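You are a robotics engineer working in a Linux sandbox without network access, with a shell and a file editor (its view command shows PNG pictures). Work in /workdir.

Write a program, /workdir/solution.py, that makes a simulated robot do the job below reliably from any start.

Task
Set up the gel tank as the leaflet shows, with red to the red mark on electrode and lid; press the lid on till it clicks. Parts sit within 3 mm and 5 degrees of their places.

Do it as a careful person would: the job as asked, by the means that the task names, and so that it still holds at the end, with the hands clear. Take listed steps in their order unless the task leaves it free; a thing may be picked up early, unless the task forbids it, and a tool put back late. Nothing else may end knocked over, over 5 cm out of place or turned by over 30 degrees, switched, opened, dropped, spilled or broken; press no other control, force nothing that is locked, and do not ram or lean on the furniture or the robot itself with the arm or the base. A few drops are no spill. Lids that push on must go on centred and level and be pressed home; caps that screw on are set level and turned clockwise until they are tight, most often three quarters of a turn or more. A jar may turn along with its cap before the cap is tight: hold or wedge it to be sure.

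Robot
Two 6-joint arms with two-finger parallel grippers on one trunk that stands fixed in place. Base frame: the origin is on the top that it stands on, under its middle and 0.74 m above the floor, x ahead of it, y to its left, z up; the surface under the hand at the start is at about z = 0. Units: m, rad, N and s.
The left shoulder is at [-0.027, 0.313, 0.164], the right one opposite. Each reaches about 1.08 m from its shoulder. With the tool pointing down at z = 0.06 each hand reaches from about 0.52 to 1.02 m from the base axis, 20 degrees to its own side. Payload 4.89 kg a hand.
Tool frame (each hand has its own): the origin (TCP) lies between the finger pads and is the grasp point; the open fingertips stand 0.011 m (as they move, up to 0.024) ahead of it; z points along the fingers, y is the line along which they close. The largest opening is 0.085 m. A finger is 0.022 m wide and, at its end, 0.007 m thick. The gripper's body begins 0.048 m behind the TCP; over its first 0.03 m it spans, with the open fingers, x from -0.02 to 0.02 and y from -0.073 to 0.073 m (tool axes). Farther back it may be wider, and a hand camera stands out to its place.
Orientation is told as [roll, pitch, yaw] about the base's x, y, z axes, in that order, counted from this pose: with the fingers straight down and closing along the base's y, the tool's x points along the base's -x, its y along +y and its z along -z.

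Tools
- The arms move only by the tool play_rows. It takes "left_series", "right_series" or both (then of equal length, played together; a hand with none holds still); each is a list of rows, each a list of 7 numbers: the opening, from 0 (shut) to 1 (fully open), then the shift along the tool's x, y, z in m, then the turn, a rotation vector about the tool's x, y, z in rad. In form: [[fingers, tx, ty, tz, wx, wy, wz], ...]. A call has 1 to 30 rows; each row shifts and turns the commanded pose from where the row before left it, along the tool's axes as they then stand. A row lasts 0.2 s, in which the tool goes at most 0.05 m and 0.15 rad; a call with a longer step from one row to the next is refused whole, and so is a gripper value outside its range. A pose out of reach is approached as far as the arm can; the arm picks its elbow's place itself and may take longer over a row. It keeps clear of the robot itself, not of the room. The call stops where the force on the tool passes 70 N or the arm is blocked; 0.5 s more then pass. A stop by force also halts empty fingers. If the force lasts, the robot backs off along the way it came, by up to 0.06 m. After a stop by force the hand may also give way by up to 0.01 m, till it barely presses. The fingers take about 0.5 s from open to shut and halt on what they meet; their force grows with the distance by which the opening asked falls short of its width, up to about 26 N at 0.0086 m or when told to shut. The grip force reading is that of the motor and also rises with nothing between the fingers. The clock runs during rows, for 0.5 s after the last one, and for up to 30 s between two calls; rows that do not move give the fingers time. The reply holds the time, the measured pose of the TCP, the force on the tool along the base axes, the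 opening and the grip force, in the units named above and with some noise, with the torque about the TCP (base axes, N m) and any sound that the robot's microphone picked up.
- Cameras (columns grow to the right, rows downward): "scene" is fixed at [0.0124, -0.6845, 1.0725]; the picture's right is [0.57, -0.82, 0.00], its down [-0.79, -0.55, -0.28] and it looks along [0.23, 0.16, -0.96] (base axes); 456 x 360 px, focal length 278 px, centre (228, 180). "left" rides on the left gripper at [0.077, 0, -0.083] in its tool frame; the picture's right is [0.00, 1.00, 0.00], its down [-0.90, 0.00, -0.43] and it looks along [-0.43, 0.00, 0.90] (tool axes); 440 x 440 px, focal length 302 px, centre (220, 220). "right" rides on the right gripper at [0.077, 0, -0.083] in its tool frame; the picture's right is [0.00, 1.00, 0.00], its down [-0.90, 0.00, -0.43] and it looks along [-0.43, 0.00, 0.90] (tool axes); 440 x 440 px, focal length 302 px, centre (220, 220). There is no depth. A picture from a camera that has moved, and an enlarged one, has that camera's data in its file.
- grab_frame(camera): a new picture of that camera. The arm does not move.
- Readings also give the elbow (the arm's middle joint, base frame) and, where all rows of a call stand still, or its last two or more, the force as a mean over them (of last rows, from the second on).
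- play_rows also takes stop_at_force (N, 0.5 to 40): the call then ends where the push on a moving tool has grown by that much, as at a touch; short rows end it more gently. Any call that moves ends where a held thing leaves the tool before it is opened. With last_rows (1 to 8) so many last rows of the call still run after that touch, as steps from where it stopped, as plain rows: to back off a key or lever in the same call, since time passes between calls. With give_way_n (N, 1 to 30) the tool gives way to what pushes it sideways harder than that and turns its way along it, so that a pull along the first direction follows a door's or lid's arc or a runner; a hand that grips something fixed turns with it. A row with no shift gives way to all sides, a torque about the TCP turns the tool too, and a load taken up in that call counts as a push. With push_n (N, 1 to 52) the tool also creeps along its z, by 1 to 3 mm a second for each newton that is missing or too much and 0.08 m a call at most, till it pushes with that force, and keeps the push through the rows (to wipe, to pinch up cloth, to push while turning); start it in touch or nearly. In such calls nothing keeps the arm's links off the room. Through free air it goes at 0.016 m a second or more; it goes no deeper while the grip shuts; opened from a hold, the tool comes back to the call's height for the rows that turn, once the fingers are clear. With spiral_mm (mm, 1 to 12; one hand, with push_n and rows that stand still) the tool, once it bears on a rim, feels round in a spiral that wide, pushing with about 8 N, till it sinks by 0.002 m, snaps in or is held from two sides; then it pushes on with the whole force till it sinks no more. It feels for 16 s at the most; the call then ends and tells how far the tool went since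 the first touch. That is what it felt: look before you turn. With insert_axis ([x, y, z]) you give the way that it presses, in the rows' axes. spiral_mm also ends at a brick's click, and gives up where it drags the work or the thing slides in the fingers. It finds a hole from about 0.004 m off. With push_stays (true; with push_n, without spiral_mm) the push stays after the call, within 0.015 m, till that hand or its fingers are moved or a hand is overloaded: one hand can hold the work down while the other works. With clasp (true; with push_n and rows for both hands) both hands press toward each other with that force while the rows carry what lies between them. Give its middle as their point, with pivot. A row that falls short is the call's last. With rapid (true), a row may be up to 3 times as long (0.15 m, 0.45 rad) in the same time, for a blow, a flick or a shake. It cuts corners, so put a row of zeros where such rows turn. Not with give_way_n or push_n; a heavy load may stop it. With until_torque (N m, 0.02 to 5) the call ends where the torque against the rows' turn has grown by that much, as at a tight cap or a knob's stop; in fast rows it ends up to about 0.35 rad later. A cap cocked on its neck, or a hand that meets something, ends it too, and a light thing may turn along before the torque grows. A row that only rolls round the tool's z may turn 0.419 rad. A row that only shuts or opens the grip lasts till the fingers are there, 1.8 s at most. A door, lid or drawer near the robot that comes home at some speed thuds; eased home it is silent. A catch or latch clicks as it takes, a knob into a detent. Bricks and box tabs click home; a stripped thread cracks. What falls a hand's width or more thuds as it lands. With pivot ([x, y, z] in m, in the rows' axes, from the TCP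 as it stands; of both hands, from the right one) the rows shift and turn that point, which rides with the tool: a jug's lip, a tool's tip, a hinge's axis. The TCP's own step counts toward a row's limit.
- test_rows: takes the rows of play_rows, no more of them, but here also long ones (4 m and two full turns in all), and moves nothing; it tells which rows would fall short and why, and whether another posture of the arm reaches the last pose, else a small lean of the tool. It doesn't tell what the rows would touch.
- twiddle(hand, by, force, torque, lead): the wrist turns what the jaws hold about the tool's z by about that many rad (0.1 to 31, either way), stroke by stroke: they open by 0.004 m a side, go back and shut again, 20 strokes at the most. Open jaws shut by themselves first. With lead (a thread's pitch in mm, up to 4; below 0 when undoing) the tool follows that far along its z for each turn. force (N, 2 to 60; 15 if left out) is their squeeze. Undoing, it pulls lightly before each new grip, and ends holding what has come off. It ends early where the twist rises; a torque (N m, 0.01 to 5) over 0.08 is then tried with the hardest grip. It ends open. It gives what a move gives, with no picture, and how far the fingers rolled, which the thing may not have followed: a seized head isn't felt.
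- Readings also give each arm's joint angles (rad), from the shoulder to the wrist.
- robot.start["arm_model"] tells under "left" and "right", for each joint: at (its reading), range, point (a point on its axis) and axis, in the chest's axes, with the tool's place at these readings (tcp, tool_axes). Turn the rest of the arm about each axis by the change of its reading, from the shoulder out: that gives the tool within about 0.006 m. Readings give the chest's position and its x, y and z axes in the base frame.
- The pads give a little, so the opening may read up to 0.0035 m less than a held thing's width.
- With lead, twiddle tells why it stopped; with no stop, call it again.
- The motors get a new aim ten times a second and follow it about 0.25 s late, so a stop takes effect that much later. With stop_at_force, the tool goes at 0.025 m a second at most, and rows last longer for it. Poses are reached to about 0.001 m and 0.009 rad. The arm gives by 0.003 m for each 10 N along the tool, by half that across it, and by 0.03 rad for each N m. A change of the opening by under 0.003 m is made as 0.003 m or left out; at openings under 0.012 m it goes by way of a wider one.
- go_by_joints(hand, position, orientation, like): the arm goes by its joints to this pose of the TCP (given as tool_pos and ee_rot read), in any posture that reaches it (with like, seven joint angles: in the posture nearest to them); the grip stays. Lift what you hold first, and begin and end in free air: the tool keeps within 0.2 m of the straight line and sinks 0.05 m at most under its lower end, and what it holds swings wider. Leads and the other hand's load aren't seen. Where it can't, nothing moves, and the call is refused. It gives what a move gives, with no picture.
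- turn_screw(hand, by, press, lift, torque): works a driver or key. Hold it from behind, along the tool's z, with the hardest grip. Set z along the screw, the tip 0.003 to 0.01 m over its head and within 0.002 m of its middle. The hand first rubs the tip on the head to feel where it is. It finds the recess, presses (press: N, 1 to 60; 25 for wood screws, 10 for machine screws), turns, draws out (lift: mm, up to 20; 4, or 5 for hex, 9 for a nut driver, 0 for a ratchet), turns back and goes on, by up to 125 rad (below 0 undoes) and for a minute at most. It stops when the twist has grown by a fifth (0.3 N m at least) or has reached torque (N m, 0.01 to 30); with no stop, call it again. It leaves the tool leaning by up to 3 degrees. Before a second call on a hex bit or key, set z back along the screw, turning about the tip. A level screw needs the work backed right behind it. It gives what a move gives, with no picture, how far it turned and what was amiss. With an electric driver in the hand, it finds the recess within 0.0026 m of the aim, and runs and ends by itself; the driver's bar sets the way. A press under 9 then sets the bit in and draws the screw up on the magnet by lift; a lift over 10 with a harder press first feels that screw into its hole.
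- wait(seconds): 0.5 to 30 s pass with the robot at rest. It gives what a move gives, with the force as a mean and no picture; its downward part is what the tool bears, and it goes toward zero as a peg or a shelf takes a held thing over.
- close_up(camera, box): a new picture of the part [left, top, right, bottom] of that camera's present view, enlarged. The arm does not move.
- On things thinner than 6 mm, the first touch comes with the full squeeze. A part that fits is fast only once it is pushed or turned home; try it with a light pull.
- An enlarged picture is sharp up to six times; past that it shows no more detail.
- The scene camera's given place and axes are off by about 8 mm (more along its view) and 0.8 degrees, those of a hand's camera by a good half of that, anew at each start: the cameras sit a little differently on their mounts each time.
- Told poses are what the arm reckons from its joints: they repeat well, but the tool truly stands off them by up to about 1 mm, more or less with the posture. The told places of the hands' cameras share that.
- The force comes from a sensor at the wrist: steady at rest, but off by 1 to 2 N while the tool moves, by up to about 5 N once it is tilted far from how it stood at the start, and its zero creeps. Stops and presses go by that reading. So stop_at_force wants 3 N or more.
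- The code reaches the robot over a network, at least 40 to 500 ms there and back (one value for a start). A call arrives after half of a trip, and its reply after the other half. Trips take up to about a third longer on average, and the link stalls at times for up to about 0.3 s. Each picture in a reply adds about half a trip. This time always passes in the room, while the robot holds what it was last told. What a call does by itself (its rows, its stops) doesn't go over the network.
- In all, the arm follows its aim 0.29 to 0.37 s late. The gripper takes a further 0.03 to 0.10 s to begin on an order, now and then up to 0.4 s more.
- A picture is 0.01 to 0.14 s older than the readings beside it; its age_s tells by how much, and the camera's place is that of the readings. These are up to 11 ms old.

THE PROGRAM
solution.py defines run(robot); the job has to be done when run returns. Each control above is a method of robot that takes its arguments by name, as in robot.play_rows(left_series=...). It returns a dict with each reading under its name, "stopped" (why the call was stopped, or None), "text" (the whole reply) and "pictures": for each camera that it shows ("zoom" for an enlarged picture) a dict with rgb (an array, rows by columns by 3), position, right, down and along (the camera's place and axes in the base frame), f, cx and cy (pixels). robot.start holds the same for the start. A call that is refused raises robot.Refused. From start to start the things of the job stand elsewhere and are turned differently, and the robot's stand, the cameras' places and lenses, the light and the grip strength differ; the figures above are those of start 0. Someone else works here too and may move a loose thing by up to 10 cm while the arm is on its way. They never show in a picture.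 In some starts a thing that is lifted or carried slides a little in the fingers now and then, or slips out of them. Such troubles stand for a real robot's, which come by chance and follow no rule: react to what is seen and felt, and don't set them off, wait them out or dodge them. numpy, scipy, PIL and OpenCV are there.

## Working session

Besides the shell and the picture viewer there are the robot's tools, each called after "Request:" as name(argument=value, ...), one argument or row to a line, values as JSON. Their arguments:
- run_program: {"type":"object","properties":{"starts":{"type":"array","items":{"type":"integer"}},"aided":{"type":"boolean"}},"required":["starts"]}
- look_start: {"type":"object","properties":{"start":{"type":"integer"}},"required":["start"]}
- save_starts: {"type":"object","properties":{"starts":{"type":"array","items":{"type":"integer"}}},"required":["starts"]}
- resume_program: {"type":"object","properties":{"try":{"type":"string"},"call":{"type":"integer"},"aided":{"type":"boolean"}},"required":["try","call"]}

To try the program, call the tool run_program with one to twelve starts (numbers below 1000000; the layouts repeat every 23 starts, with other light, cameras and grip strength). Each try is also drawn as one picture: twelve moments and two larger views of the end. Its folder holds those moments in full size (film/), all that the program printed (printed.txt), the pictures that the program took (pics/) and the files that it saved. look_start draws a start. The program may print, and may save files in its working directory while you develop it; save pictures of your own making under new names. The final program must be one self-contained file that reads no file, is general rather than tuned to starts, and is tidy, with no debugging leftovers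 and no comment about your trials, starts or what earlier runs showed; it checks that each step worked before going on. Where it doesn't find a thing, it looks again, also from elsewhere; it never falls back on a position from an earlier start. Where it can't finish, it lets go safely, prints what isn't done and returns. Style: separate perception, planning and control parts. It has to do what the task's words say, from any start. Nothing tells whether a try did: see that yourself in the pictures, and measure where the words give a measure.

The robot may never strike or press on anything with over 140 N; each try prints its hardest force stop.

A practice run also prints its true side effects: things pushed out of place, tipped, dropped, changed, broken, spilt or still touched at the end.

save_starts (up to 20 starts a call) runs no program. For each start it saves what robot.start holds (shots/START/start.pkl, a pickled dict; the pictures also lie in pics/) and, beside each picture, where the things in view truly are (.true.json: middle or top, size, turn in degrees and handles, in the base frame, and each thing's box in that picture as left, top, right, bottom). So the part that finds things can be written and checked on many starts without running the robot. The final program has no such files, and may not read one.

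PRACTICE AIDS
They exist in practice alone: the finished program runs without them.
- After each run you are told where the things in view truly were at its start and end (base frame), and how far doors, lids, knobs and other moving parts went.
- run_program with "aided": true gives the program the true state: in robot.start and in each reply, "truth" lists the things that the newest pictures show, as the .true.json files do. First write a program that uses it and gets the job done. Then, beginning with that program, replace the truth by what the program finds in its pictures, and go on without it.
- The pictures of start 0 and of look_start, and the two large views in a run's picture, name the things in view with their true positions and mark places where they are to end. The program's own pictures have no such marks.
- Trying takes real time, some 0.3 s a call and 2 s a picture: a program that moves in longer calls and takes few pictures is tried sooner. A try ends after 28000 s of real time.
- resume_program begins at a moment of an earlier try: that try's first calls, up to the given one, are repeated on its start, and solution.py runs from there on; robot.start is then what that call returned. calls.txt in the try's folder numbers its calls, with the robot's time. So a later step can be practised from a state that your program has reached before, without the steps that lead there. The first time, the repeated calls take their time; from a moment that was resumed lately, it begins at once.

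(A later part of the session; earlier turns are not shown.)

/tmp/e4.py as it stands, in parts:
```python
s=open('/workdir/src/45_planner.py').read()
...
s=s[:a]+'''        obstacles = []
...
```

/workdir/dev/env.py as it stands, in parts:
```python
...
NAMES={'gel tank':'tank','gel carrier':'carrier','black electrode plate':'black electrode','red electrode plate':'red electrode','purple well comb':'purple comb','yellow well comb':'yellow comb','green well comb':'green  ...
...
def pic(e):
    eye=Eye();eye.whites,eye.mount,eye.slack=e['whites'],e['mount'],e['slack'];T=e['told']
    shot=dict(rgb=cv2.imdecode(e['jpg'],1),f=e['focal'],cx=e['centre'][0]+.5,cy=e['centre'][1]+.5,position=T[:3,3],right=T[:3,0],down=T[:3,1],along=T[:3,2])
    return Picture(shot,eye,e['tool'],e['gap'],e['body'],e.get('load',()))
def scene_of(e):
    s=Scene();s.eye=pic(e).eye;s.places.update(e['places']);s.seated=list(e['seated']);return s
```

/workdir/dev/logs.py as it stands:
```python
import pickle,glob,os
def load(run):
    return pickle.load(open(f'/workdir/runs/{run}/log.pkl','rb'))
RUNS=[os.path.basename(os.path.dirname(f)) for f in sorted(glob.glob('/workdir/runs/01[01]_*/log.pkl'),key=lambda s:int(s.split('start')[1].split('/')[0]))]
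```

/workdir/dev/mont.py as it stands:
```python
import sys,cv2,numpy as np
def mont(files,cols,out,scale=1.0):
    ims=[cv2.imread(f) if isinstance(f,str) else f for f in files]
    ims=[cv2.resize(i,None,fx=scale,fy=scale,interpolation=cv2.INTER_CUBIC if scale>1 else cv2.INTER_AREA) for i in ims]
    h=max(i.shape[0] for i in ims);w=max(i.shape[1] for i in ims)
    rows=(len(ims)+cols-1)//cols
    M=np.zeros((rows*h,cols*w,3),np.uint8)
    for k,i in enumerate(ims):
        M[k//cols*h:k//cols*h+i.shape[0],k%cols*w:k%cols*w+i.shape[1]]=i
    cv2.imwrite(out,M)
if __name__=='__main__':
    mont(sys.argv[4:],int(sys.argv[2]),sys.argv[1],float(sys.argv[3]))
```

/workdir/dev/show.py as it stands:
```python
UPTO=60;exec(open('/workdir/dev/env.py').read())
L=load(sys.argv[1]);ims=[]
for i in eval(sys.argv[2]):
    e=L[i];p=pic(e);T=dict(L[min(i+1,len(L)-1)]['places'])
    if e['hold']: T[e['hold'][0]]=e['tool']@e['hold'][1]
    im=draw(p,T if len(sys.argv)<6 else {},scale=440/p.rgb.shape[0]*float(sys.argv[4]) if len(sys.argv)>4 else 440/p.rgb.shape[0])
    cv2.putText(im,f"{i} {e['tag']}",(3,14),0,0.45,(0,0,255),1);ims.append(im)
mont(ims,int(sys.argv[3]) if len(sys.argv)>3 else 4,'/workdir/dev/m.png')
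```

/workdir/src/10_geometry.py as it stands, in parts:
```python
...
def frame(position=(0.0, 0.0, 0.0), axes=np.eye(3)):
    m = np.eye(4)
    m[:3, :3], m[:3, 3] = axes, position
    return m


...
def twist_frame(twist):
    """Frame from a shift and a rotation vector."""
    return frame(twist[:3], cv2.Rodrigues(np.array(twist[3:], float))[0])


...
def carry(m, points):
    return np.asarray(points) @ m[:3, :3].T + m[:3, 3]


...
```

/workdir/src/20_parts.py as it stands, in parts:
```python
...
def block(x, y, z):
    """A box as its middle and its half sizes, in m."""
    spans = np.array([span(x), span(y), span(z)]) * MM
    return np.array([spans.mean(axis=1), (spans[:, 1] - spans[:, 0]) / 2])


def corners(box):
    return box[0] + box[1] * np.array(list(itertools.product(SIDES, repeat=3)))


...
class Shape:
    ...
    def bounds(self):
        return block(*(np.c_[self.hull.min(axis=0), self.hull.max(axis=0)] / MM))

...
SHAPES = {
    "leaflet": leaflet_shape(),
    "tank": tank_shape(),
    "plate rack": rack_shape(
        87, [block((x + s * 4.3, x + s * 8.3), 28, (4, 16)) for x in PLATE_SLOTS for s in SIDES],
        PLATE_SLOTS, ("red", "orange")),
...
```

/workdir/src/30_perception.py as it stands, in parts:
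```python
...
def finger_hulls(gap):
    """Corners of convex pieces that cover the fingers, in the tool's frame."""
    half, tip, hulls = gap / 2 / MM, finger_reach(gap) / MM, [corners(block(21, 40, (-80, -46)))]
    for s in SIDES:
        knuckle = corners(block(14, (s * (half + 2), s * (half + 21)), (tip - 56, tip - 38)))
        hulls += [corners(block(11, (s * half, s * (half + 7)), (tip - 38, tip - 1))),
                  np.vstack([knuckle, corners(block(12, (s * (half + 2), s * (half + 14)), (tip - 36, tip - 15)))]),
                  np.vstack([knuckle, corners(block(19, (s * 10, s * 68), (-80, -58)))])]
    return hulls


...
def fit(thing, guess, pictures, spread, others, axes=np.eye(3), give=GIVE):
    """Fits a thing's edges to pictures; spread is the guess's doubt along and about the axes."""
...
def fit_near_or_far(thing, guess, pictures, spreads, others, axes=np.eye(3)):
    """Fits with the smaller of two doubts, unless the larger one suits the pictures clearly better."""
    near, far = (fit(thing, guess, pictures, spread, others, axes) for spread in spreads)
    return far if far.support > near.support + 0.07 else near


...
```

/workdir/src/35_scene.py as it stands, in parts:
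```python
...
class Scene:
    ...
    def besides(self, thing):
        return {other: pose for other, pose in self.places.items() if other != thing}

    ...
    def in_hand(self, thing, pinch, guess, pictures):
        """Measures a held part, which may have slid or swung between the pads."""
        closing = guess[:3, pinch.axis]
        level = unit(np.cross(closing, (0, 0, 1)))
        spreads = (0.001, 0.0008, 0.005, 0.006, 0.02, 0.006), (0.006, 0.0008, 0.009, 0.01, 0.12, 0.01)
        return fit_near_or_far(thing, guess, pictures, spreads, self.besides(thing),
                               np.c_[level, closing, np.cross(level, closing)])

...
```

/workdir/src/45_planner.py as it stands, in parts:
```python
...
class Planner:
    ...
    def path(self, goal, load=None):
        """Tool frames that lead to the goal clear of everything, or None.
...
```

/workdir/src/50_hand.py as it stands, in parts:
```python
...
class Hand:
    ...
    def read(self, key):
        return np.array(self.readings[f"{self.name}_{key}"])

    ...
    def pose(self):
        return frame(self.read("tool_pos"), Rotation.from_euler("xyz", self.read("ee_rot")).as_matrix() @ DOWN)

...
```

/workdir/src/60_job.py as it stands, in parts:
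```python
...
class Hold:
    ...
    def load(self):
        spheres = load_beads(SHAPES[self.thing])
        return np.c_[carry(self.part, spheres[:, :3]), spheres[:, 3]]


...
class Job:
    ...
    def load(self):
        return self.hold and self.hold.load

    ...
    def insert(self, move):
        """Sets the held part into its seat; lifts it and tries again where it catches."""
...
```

View /workdir/dev/m.png

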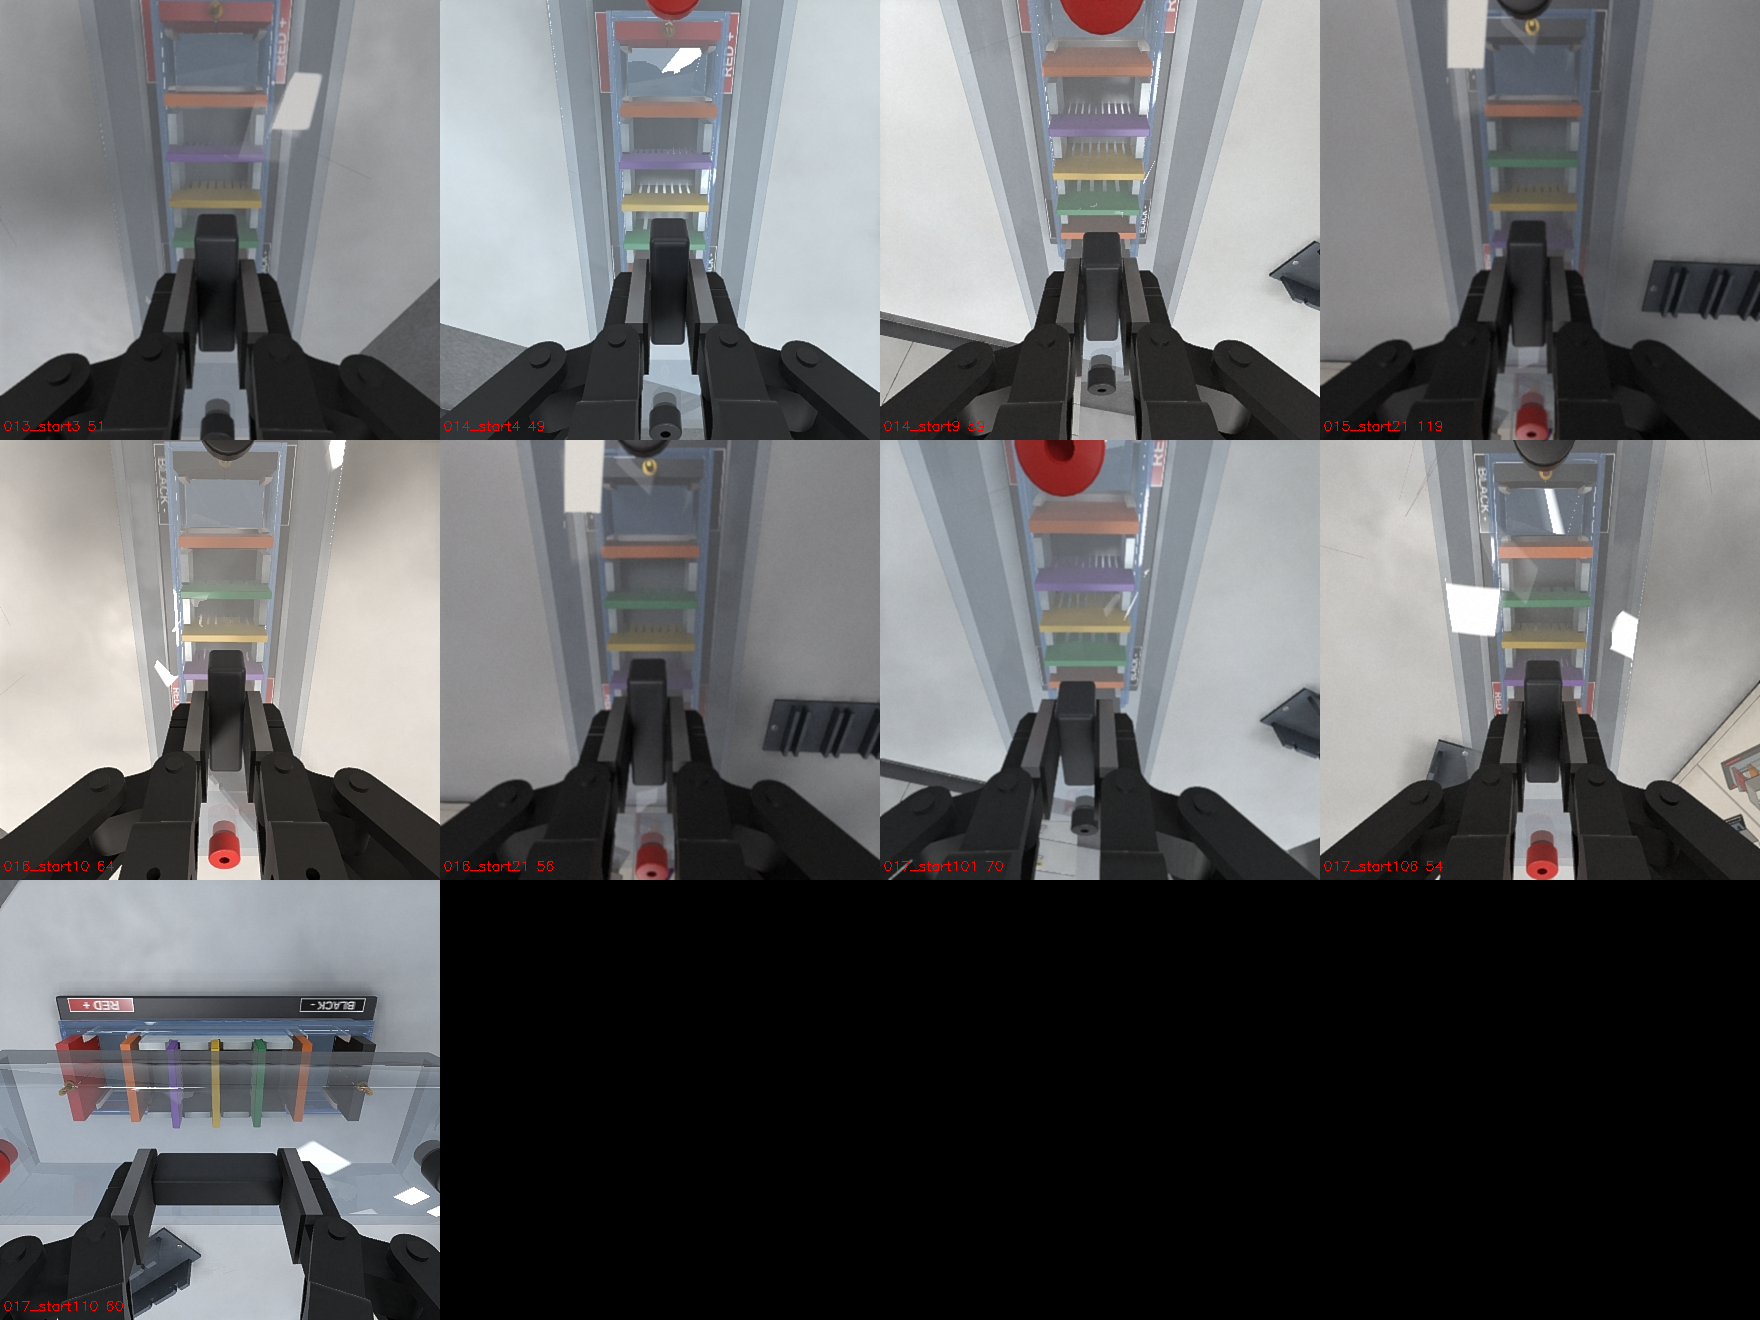

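```bash
cd /workdir; export OMP_NUM_THREADS=1 OPENBLAS_NUM_THREADS=1; cat > dev/t20.py <<'E'
UPTO=60;exec(open('/workdir/dev/env.py').read())
C=pickle.load(open('/workdir/dev/lids.pkl','rb'));sh=SHAPES['lid']
R=np.random.default_rng(1);bad=tot=0
for n,i,e in C:
    p=pic(e);s=scene_of(e);guess=e['tool']@e['hold'][1]
    pinch=sh.pinches[0 if e['gap']<.03 else 1]
    T={NAMES.get(t['name']):t for t in e['truth']}
    if 'lid' not in T: continue
    true=np.array(T['lid']['centre']);mid=sh.bounds[0]
    r=s.in_hand('lid',pinch,guess,[p]);e0=(carry(r.pose,mid)-true)@guess[:3,:3]*1e3
    base=frame(true-carry(guess,mid))@guess
    ref=fit('lid',base,[p],(.002,.002,.002,.01,.01,.01),s.besides('lid'))
    out=[]
    for k in range(6):
        d=np.r_[R.normal(0,.0015,2),R.uniform(-.002,.008),0,0,0];d[3+pinch.axis]=R.normal(0,.02)
        g=ref.pose@frame((0,0,.055))@twist_frame(d)@frame((0,0,-.055))
        q=s.in_hand('lid',pinch,g,[p]);m=(carry(q.pose,mid)-carry(ref.pose,mid))@guess[:3,:3]*1e3
        b=np.abs(m[:2]).max()>1.5 or abs(m[2])>3;bad+=b;tot+=1
        if b: out.append((m.round(1).tolist(),round(q.support,2)))
    print(n,'%.2f/%d'%(r.support,r.count),e0,'ref %.2f'%ref.support,(carry(ref.pose,mid)-true)@guess[:3,:3]*1e3,out)
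print(bad,tot)
E
time python3 dev/t20.py
```

```text
013_start3 0.79/73 [ 0.26 -1.09  0.74] ref 0.79 [ 0.36 -1.12  0.78] []
014_start0 0.80/73 [-0.7   1.62  0.59] ref 0.79 [-0.67  1.68  0.58] [([1.9, -1.9, -6.2], 0.51)]
014_start10 0.89/59 [1.25 0.73 0.54] ref 0.89 [1.32 0.77 0.41] []
014_start2 0.70/113 [ 0.46 -0.09 -0.34] ref 0.68 [ 0.32 -0.17 -0.22] []
014_start4 0.84/71 [1.32 0.38 0.04] ref 0.86 [1.55 0.44 0.17] []
014_start5 0.74/87 [ 0.18 -2.09  0.61] ref 0.75 [ 0.41 -2.14  0.72] []
014_start7 0.83/62 [-0.35  0.5   0.89] ref 0.84 [-0.41  0.56  0.9 ] []
014_start8 0.83/68 [0.2  1.39 0.27] ref 0.86 [0.48 1.46 0.45] []
014_start9 0.79/86 [-1.17 -1.31  2.41] ref 0.79 [-1.15 -1.32  2.4 ] [([3.4, -2.2, -5.7], 0.4), ([3.5, 2.2, -5.5], 0.46)]
015_start15 0.75/88 [-0.86 -0.97  0.89] ref 0.76 [-0.76 -1.    0.93] []
015_start16 0.74/64 [-0.51 -0.39 -0.56] ref 0.74 [-0.47 -0.49 -0.54] []
015_start18 0.85/115 [0.45 0.87 1.16] ref 0.85 [0.68 0.89 1.14] [([-2.4, 1.2, -1.8], 0.71)]
015_start21 0.78/73 [-1.65  0.3  -0.69] ref 0.78 [-1.67  0.36 -0.65] []
015_start22 0.67/89 [-0.22 -0.66 -0.38] ref 0.68 [-0.25 -0.72 -0.39] []
015_start6 0.65/79 [0.7  1.29 0.35] ref 0.65 [0.81 1.3  0.43] []
016_start1 0.83/103 [-0.4  -0.5   0.06] ref 0.83 [-0.55 -0.55  0.14] []
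016_start10 0.84/63 [0.87 0.53 0.  ] ref 0.84 [ 0.92  0.59 -0.14] []
016_start12 0.85/72 [1.01 1.44 0.14] ref 0.84 [ 0.97  1.58 -0.03] []
016_start14 0.83/74 [-1.19  0.22 -1.3 ] ref 0.81 [-1.18  0.24 -1.27] []
016_start17 0.85/65 [ 0.34  1.77 -0.15] ref 0.87 [ 0.5   1.82 -0.13] []
016_start21 0.76/74 [-1.96  1.61 -0.24] ref 0.77 [-2.03  1.63 -0.22] [([2.3, 0.1, -11.2], 0.6)]
016_start3 0.79/70 [-0.44 -1.1   0.66] ref 0.79 [-0.43 -1.12  0.65] []
016_start7 0.83/66 [-0.07  1.17  1.62] ref 0.81 [-0.18  1.19  1.6 ] []
017_start100 0.68/82 [ -2.92  -1.4  -11.43] ref 0.86 [ 1.05 -1.16  1.71] []
017_start101 0.75/80 [ 0.29 -1.21  0.72] ref 0.79 [ 0.54 -1.25  0.83] []
017_start102 0.77/61 [1.48 0.12 1.08] ref 0.78 [1.69 0.16 0.91] []
017_start103 0.84/65 [-0.48 -1.03  0.07] ref 0.86 [-0.2  -1.07 -0.1 ] []
017_start105 0.84/83 [-0.03  0.75 -0.3 ] ref 0.82 [-0.26  0.64 -0.21] [([-1.5, -0.6, 2.1], 0.72), ([-3.0, 0.1, -0.1], 0.69)]
017_start106 0.81/62 [ 2.19 -0.79  0.65] ref 0.81 [ 2.13 -0.84  0.59] [([-2.4, -2.2, -6.3], 0.41)]
017_start107 0.64/60 [0.6  0.44 0.12] ref 0.65 [0.51 0.46 0.09] [([-2.9, 2.7, -2.7], 0.26)]
017_start108 0.76/62 [ 1.   -0.77 -1.46] ref 0.74 [ 0.98 -0.76 -1.39] []
017_start109 0.81/70 [1.5  0.75 0.38] ref 0.83 [1.76 0.79 0.55] []
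017_start110 0.88/109 [0.17 1.22 0.62] ref 0.87 [-0.02  1.35  0.45] []
017_start111 0.88/60 [-0.98  0.38  0.2 ] ref 0.87 [-1.06  0.37  0.18] [([-0.6, -0.2, -13.5], 0.71)]
10 204
real	0m7.396s
user	0m7.075s
sys	0m0.313s
```

```bash
cd /workdir; export OMP_NUM_THREADS=1 OPENBLAS_NUM_THREADS=1; cp -r src old/src_ctx7; cat > dev/t19.py <<'E'
UPTO=60;exec(open('/workdir/dev/env.py').read())
import os
C=[]
for d in sorted(glob.glob('/workdir/runs/01[5-9]_start*')+glob.glob('/workdir/runs/02*_start*')):
    if not os.path.exists(d+'/log.pkl'): continue
    L=pickle.load(open(d+'/log.pkl','rb'))
    first=True
    for i,e in enumerate(L):
        if e['hold'] and e['tag'].startswith('hover'):
            if first: C.append((os.path.basename(d),i,[e]+([L[i+1]] if SHAPES[e['hold'][0]].bounds[1].max()<.04 else [])))
            first=False
        elif not e['hold']: first=True
pickle.dump(C,open('/workdir/dev/held.pkl','wb'));print(len(C))
E
python3 dev/t19.py; cat > dev/t20.py <<'E'
UPTO=60;exec(open('/workdir/dev/env.py').read())
C=pickle.load(open('/workdir/dev/held.pkl','rb'))
R=np.random.default_rng(1);bad=Counter();tot=Counter();low=Counter();sup={}
for n,i,E in C:
    e=E[0];th=e['hold'][0];sh=SHAPES[th]
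    if len(sys.argv)>1 and not any(a in th for a in sys.argv[1:]): continue
    P=[pic(x) for x in E];s=scene_of(e);guess=e['tool']@e['hold'][1]
    ax=np.abs(e['hold'][1][1,:3]).argmax()
    pinch=min([p for p in sh.pinches if p.axis==ax],key=lambda p:abs(p.width-e['gap']))
    mid=sh.bounds[0];c=[t for t in e['truth'] if NAMES.get(t['name'],'gate' if 'gate' in t['name'] else '?') in th]
    if not c: continue
    true=np.array(min(c,key=lambda t:np.linalg.norm(t['centre']-carry(guess,mid)))['centre'])
    r=s.in_hand(th,pinch,guess,P)
    ref=max([fit(th,frame(true-carry(g,mid))@g,P,(.002,.002,.002,.01,.01,.01),s.besides(th)) for g in (guess,r.pose)]+[r],key=lambda x:x.support)
    kind=th.split()[-1];sup.setdefault(kind,[]).append(ref.support)
    out=[];tcp=e['tool'][:3,3]
    for k in range(5):
        d=np.r_[R.normal(0,.0013,2),R.uniform(-.002,.008),R.normal(0,.02)*ref.pose[:3,ax]]
        g=frame(tcp)@twist_frame(d)@frame(-tcp)@ref.pose if k else guess
        q=s.in_hand(th,pinch,g,P) if k else r;m=(carry(q.pose,mid)-carry(ref.pose,mid))*1e3
        b=np.linalg.norm(m[:2])>1.7 or abs(m[2])>3.5;bad[kind]+=b and q.support>=.45;low[kind]+=q.support<.45;tot[kind]+=1
        if b and (k==0 or kind=='lid'): out.append((k,m.round(1).tolist(),round(q.support,2)))
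    if out: print(n,i,th,'ref %.2f'%ref.support,(carry(ref.pose,mid)-true)*1e3,out)
for k in tot: print(k,'bad',bad[k],'low',low[k],'of',tot[k],'support',np.percentile(sup[k],[0,10,50]))
E
time python3 dev/t20.py
```

```text
347
015_start14 46 purple comb ref 0.83 [-1.23 -1.35 -0.16] [(0, [2.1, -0.5, 0.5], 0.81)]
015_start14 52 purple comb ref 0.85 [-0.91 -1.3  -1.11] [(0, [1.8, -0.6, 0.4], 0.78)]
015_start14 120 purple comb ref 0.76 [-1.45 -1.48 -0.39] [(0, [2.1, -0.6, 0.2], 0.74)]
016_start17 57 lid ref 0.87 [-0.05 -1.89 -0.  ] [(1, [-3.4, -1.0, -0.7], 0.65)]
016_start3 60 lid ref 0.79 [ 0.96 -0.71  0.65] [(2, [-0.5, -2.0, -10.6], 0.58)]
017_start100 67 lid ref 0.86 [ 0.62 -1.43  1.79] [(0, [-3.9, 1.2, -13.2], 0.68)]
017_start102 70 lid ref 0.78 [-0.74 -1.53  0.91] [(3, [4.7, -1.0, 1.5], 0.26)]
017_start105 99 purple comb ref 0.75 [ 0.11  0.34 -1.18] [(0, [-1.8, -0.3, 3.0], 0.74)]
electrode bad 12 low 3 of 400 support [0.53 0.65 0.77]
carrier bad 1 low 1 of 175 support [0.64 0.73 0.81]
gate bad 8 low 2 of 350 support [0.71 0.8  0.89]
comb bad 83 low 3 of 685 support [0.63 0.72 0.81]
lid bad 3 low 1 of 125 support [0.65 0.71 0.83]
real	1m32.784s
user	1m29.947s
sys	0m2.928s
```

```bash
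cd /workdir; export OMP_NUM_THREADS=1 OPENBLAS_NUM_THREADS=1; cat > dev/e.py <<'E'
import sys;sys.path.insert(0,'/workdir/dev');from sub import sub
sub('30_perception.py','''    """Fits with the smaller of two doubts, unless the larger one suits the pictures clearly better."""
    near, far = (fit(thing, guess, pictures, spread, others, axes) for spread in spreads)
    return far if far.support > near.support + 0.07 else near
''','''    """Fits with the first of several doubts, unless another suits the pictures clearly better."""
    near, *rest = (fit(thing, guess, pictures, spread, others, axes) for spread in spreads)
    far = max(rest, key=lambda sighting: sighting.support)
    return far if far.support > near.support + 0.07 else near
''')
sub('35_scene.py','''        spreads = (0.001, 0.0008, 0.005, 0.006, 0.02, 0.006), (0.006, 0.0008, 0.009, 0.01, 0.12, 0.01)
''','''        spreads = [(0.001, 0.0008, 0.005, 0.006, 0.02, 0.006), (0.002, 0.002, 0.002, 0.006, 0.02, 0.006),
                   (0.003, 0.0015, 0.006, 0.006, 0.03, 0.006), (0.006, 0.001, 0.009, 0.01, 0.12, 0.01)]
''')
sub('30_perception.py','[corners(block(21, 40, (-80, -46)))]','[corners(block(19, 40, (-80, -58)))]')
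E
python3 dev/e.py; (python3 dev/t20.py lid carrier gate electrode > /tmp/a.txt &  python3 dev/t20.py comb > /tmp/b.txt; wait); cat /tmp/a.txt /tmp/b.txt; python3 dev/show.py 017_start100 "[5,8,14,15,18,62,67,3]" 4 1
```

```text
017_start105 131 lid ref 0.84 [-0.74 -0.15 -0.29] [(4, [0.2, -1.7, -1.1], 0.77)]
electrode bad 10 low 0 of 400 support [0.53 0.65 0.77]
carrier bad 0 low 0 of 175 support [0.65 0.73 0.81]
gate bad 5 low 0 of 350 support [0.71 0.8  0.88]
lid bad 1 low 0 of 125 support [0.65 0.73 0.8 ]
015_start14 46 purple comb ref 0.83 [-1.23 -1.35 -0.16] [(0, [2.1, -0.5, 0.5], 0.81)]
015_start14 120 purple comb ref 0.76 [-1.45 -1.48 -0.39] [(0, [2.1, -0.6, 0.2], 0.74)]
015_start16 48 green comb ref 0.76 [ 0.31 -1.27 -0.38] [(0, [-2.1, 0.8, -4.0], 0.7)]
017_start105 99 purple comb ref 0.75 [ 0.11  0.34 -1.18] [(0, [-1.8, -0.3, 3.0], 0.74)]
comb bad 68 low 0 of 685 support [0.63 0.72 0.81]
```

View /workdir/dev/m.png

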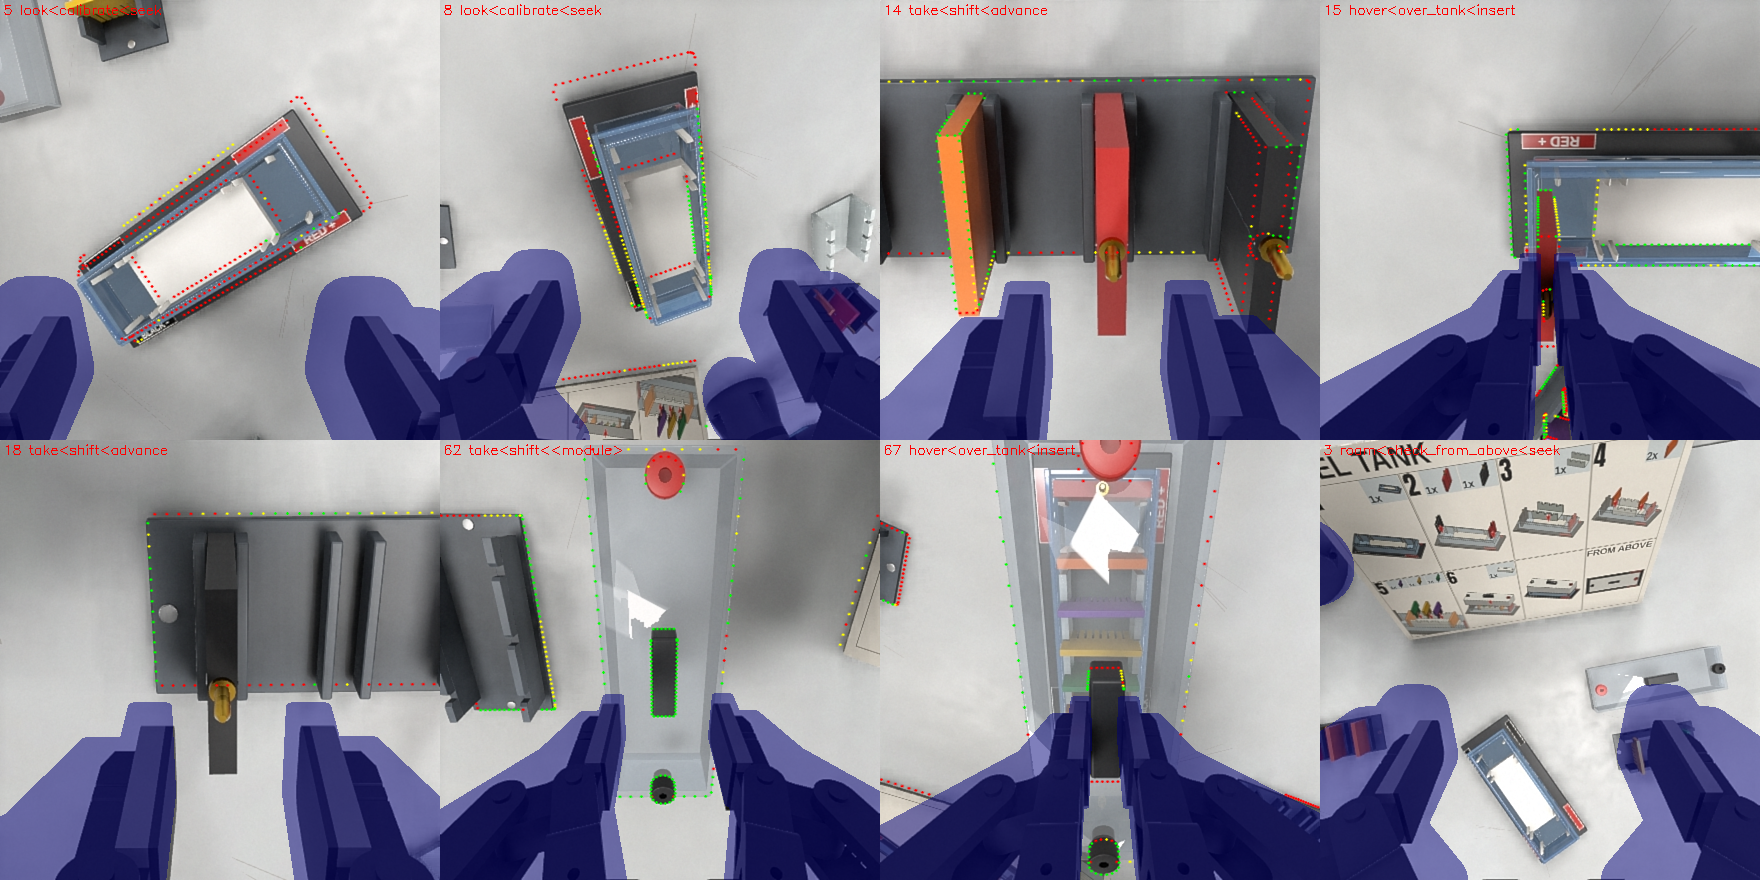

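```bash
cd /workdir; export OMP_NUM_THREADS=1 OPENBLAS_NUM_THREADS=1; python3 dev/show.py 017_start100 "[86,87,88,89]" 4 1 x; cp dev/m.png dev/m1.png; grep -nE "FORCED|pic .* (look|roam)|carrier" runs/017_start104/trace.txt | cut -c1-150 | tail -40
```

```text
74: 149.6  > plan carrier #70
76: 149.6  > take carrier #70
78: 157.9   accept carrier 0.85/349 moved 0.4mm 0.1deg err [-0.7  0.4  0.3] yaw 124.2/-56.0 tilt 0.0/0
80: 169.2   FORCED DROP carrier 6 of 7 [452.5 195.9 111.7]
81: 174.8   !! Setback the carrier slipped out of the fingers
83: 174.8  > search_for carrier #81
84: 177.5   pic 23 look
85: 180.2   pic 24 look
86: 180.2   > hunt carrier #85
87: 180.2    REJECT carrier 0.43/659 moved 31.9mm 142.2deg err [ 97.4 100.8  31.3] yaw 142.3/-23.0 tilt 5.7/180
89: 183.7   pic 25 look
90: 183.7   > hunt carrier #87
91: 183.7    REJECT carrier 0.33/925 moved 25.6mm 142.4deg err [ 92.2 104.2  24.5] yaw 142.4/-23.0 tilt 6.0/180
93: 188.4   pic 26 look
94: 188.4   > hunt carrier #89
95: 188.4    REJECT carrier 0.33/1076 moved 144.6mm 157.0deg err [-2.2  0.7  0.1] yaw 157.0/-23.0 tilt 1.2/180
97: 199.0   pic 27 look
98: 199.0   > hunt carrier #92
99: 199.0    REJECT carrier 0.35/1481 moved 144.8mm 156.9deg err [-2.3  1.  -0.1] yaw 156.9/-23.0 tilt 0.8/180
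101: 204.4   pic 28 roam
102: 204.4   > hunt carrier #94
103: 204.4    REJECT carrier 0.35/1744 moved 144.8mm 156.9deg err [-2.3  1.   0. ] yaw 156.9/-23.0 tilt 0.9/180
105: 210.0   pic 29 roam
106: 210.0   > hunt carrier #96
107: 210.0    REJECT carrier 0.37/1894 moved 144.7mm 156.9deg err [-2.3  1.  -0. ] yaw 156.9/-23.0 tilt 0.8/180
109: 218.8   pic 30 roam
110: 218.8   > hunt carrier #98
111: 218.8    REJECT carrier 0.36/2204 moved 144.7mm 157.0deg err [-2.3  1.  -0. ] yaw 157.0/-23.0 tilt 0.8/180
113: 225.6   pic 31 roam
114: 225.6   > hunt carrier #100
115: 225.6    REJECT carrier 0.19/422 moved 501.2mm 129.4deg err [-347.  -124.4    0.1] yaw 129.4/-23.0 tilt 2.3/180
117: 233.3   pic 32 roam
118: 233.3   > hunt carrier #102
119: 233.3    REJECT carrier 0.36/2463 moved 144.7mm 157.0deg err [-2.3  1.1 -0. ] yaw 157.0/-23.0 tilt 0.8/180
121: 239.4   pic 33 roam
122: 239.4   > hunt carrier #104
123: 239.4    REJECT carrier 0.30/455 moved 500.3mm 178.7deg err [-357.2 -102.    -0.7] yaw 178.7/-23.0 tilt 1.3/180
125: 239.4   !! Stuck the carrier was not found again
128: 244.0  pic 34 look
129: 244.0 END [('tank', [0.0, 0.0, 24.0], 0.0, 0), ('carrier', [16.0, 143.0, 18.0], 15.0, 180), ('black electrode', [-98.0, -1.0, 48.0], 0.0, 0), ('r
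```

View /workdir/dev/m1.png

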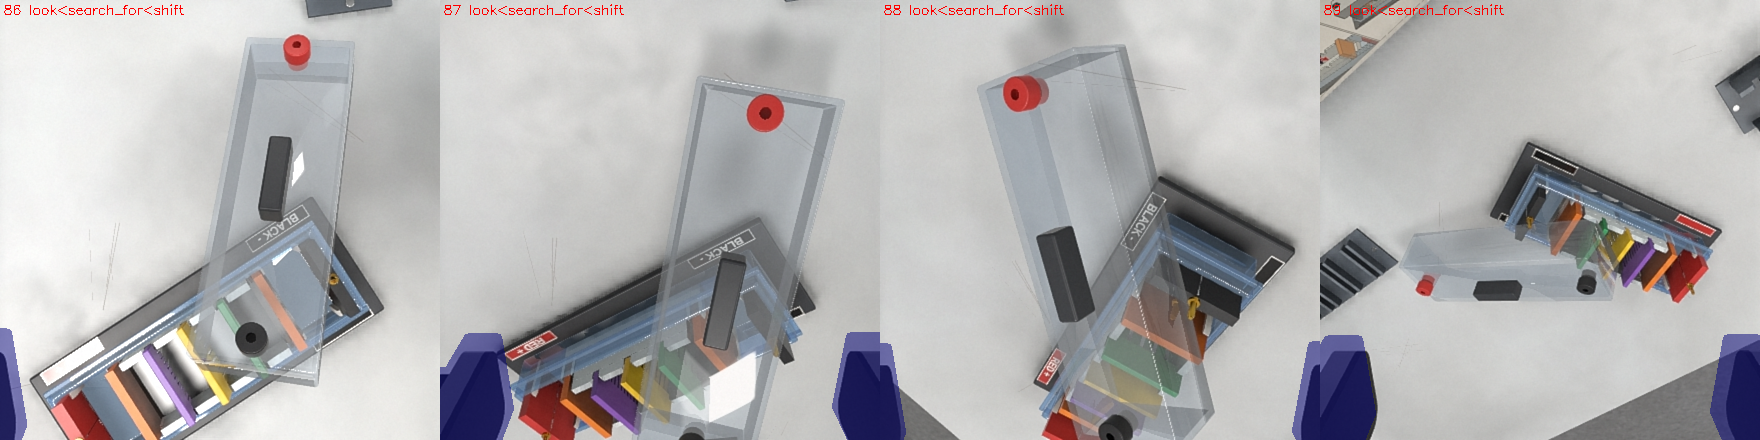

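```bash
cd /workdir; export OMP_NUM_THREADS=1 OPENBLAS_NUM_THREADS=1; python3 dev/show.py 017_start104 "[23,24,25,26,27,28,29,30]" 4 1 x; grep -h -A12 "FORCED DROP \(carrier\|lid\)" runs/01[3-7]*/trace.txt | grep -E "FORCED|accept|REJECT" | cut -c1-150; echo; grep -h -A8 "!! Setback the \(carrier\|lid\) slipped" runs/01[3-7]*/trace.txt | grep -E "!!|accept|REJECT" | cut -c1-150
```

```text
 188.6   FORCED DROP carrier 2 of 8 [506.6 203.1 143.5]
 198.3   accept carrier 0.79/703 moved 101.1mm 173.2deg err [ 1.5 -1.3  0.2] yaw 173.2/173.0 tilt 0.0/0
 201.6    accept carrier 0.84/296 moved 0.4mm 0.1deg err [ 1.9 -1.2  0.1] yaw 173.3/173.0 tilt 0.0/0
 169.2   FORCED DROP carrier 6 of 7 [452.5 195.9 111.7]
 180.2    REJECT carrier 0.43/659 moved 31.9mm 142.2deg err [ 97.4 100.8  31.3] yaw 142.3/-23.0 tilt 5.7/180
 183.7    REJECT carrier 0.33/925 moved 25.6mm 142.4deg err [ 92.2 104.2  24.5] yaw 142.4/-23.0 tilt 6.0/180
 147.5   FORCED DROP carrier 2 of 13 [ 216.9 -274.6  198.8]
 156.6   accept carrier 0.73/699 moved 10.4mm 1.6deg err [-0.  -1.1  0.1] yaw 105.8/-75.0 tilt 0.0/0
 159.7    accept carrier 0.73/296 moved 0.5mm 0.1deg err [-0.1 -0.6  0. ] yaw 105.7/-75.0 tilt 0.0/0
 154.5   FORCED DROP carrier 0 of 7 [399.3 326.6 133.4]
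 163.9   accept carrier 0.76/688 moved 22.0mm 10.5deg err [ 1.1  1.5 -0.2] yaw 92.0/-89.0 tilt 0.0/0
 167.2    accept carrier 0.82/296 moved 0.3mm 0.2deg err [ 1.   1.8 -0. ] yaw 91.8/-89.0 tilt 0.0/0
 387.0   FORCED DROP lid 1 of 22 [786.3 712.7 164.5]
 395.6   accept lid 0.88/417 moved 2.0mm 2.1deg err [-1.8  1.2 -0.1] yaw -139.8/-140.0 tilt 0.0/0
 398.4    accept lid 0.86/164 moved 0.4mm 0.0deg err [-2.2  1.1  0.1] yaw -139.8/-140.0 tilt 0.0/0

 444.5   !! Setback the lid slipped out of the fingers
 450.2   accept lid 0.92/384 moved 5.5mm 0.6deg err [ 0.4 -1.3  0.1] yaw 23.1/23.0 tilt 0.0/0
 453.8    accept lid 0.91/156 moved 0.2mm 0.1deg err [ 0.3 -1.5  0. ] yaw 23.2/23.0 tilt 0.0/0
 179.3   !! Setback the carrier slipped out of the fingers
 184.5   accept carrier 0.89/657 moved 2.9mm 0.9deg err [-0.8 -1.1  0. ] yaw 124.9/-55.0 tilt 0.0/0
 187.1    accept carrier 0.95/296 moved 0.3mm 0.0deg err [-1.  -1.   0.1] yaw 124.9/-55.0 tilt 0.0/0
 227.4   !! Setback the carrier slipped out of the fingers
 232.8   accept carrier 0.87/676 moved 65.5mm 171.7deg err [0.3 1.5 0.1] yaw 171.7/172.0 tilt 0.0/0
 236.1    accept carrier 0.95/296 moved 0.3mm 0.0deg err [ 0.5  1.3 -0. ] yaw 171.7/172.0 tilt 0.0/0
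 180.1   !! Setback the carrier slipped out of the fingers
 185.2   accept carrier 0.89/661 moved 8.8mm 3.2deg err [-0.  -1.1  0.1] yaw 142.3/143.0 tilt 0.0/0
 187.4    accept carrier 0.93/308 moved 0.3mm 0.1deg err [-0.3 -1.   0.1] yaw 142.3/143.0 tilt 0.0/0
 188.7   !! Setback the carrier slipped out of the fingers
 194.4   accept carrier 0.59/609 moved 111.1mm 61.0deg err [ 2.5  1.6 -5.9] yaw 61.0/60.0 tilt 0.0/6
 197.7    accept carrier 0.62/289 moved 1.5mm 1.1deg err [ 1.1  1.9 -5.9] yaw 59.9/60.0 tilt 0.0/6
 193.1   !! Setback the carrier slipped out of the fingers
 198.3   accept carrier 0.79/703 moved 101.1mm 173.2deg err [ 1.5 -1.3  0.2] yaw 173.2/173.0 tilt 0.0/0
 201.6    accept carrier 0.84/296 moved 0.4mm 0.1deg err [ 1.9 -1.2  0.1] yaw 173.3/173.0 tilt 0.0/0
 428.4   !! Setback the lid slipped out of the fingers
 433.8   accept lid 0.82/382 moved 2.6mm 0.5deg err [ 1.6 -0.5  0.3] yaw -135.5/-135.0 tilt 0.0/0
 437.1    accept lid 0.81/188 moved 0.3mm 0.1deg err [ 1.5 -0.6  0.1] yaw -135.4/-135.0 tilt 0.0/0
 592.4      !! Setback the lid slipped out of the fingers
 596.8    REJECT lid 0.28/201 moved 142.9mm 147.1deg err [-99.3 -54.7 -41.6] yaw -147.2/-154.0 tilt 4.4/25
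 174.8   !! Setback the carrier slipped out of the fingers
 180.2    REJECT carrier 0.43/659 moved 31.9mm 142.2deg err [ 97.4 100.8  31.3] yaw 142.3/-23.0 tilt 5.7/180
 151.6   !! Setback the carrier slipped out of the fingers
 156.6   accept carrier 0.73/699 moved 10.4mm 1.6deg err [-0.  -1.1  0.1] yaw 105.8/-75.0 tilt 0.0/0
 159.7    accept carrier 0.73/296 moved 0.5mm 0.1deg err [-0.1 -0.6  0. ] yaw 105.7/-75.0 tilt 0.0/0
 446.1   !! Setback the lid slipped out of the fingers
 451.7   accept lid 0.74/382 moved 0.9mm 1.2deg err [-0.3 -0.9 -0. ] yaw -112.0/-112.0 tilt 0.0/0
 454.9    accept lid 0.80/156 moved 0.5mm 0.0deg err [ 0.1 -1.2 -0. ] yaw -112.0/-112.0 tilt 0.0/0
 158.3   !! Setback the carrier slipped out of the fingers
 163.9   accept carrier 0.76/688 moved 22.0mm 10.5deg err [ 1.1  1.5 -0.2] yaw 92.0/-89.0 tilt 0.0/0
 167.2    accept carrier 0.82/296 moved 0.3mm 0.2deg err [ 1.   1.8 -0. ] yaw 91.8/-89.0 tilt 0.0/0
 576.3   !! Setback the lid slipped out of the fingers
 581.8   accept lid 0.78/391 moved 0.7mm 6.1deg err [0.2 1.5 0.1] yaw 49.6/49.0 tilt 0.0/0
 585.0    accept lid 0.72/160 moved 0.4mm 0.1deg err [0.5 1.7 0. ] yaw 49.5/49.0 tilt 0.0/0
 390.6   !! Setback the lid slipped out of the fingers
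 395.6   accept lid 0.88/417 moved 2.0mm 2.1deg err [-1.8  1.2 -0.1] yaw -139.8/-140.0 tilt 0.0/0
 398.4    accept lid 0.86/164 moved 0.4mm 0.0deg err [-2.2  1.1  0.1] yaw -139.8/-140.0 tilt 0.0/0
```

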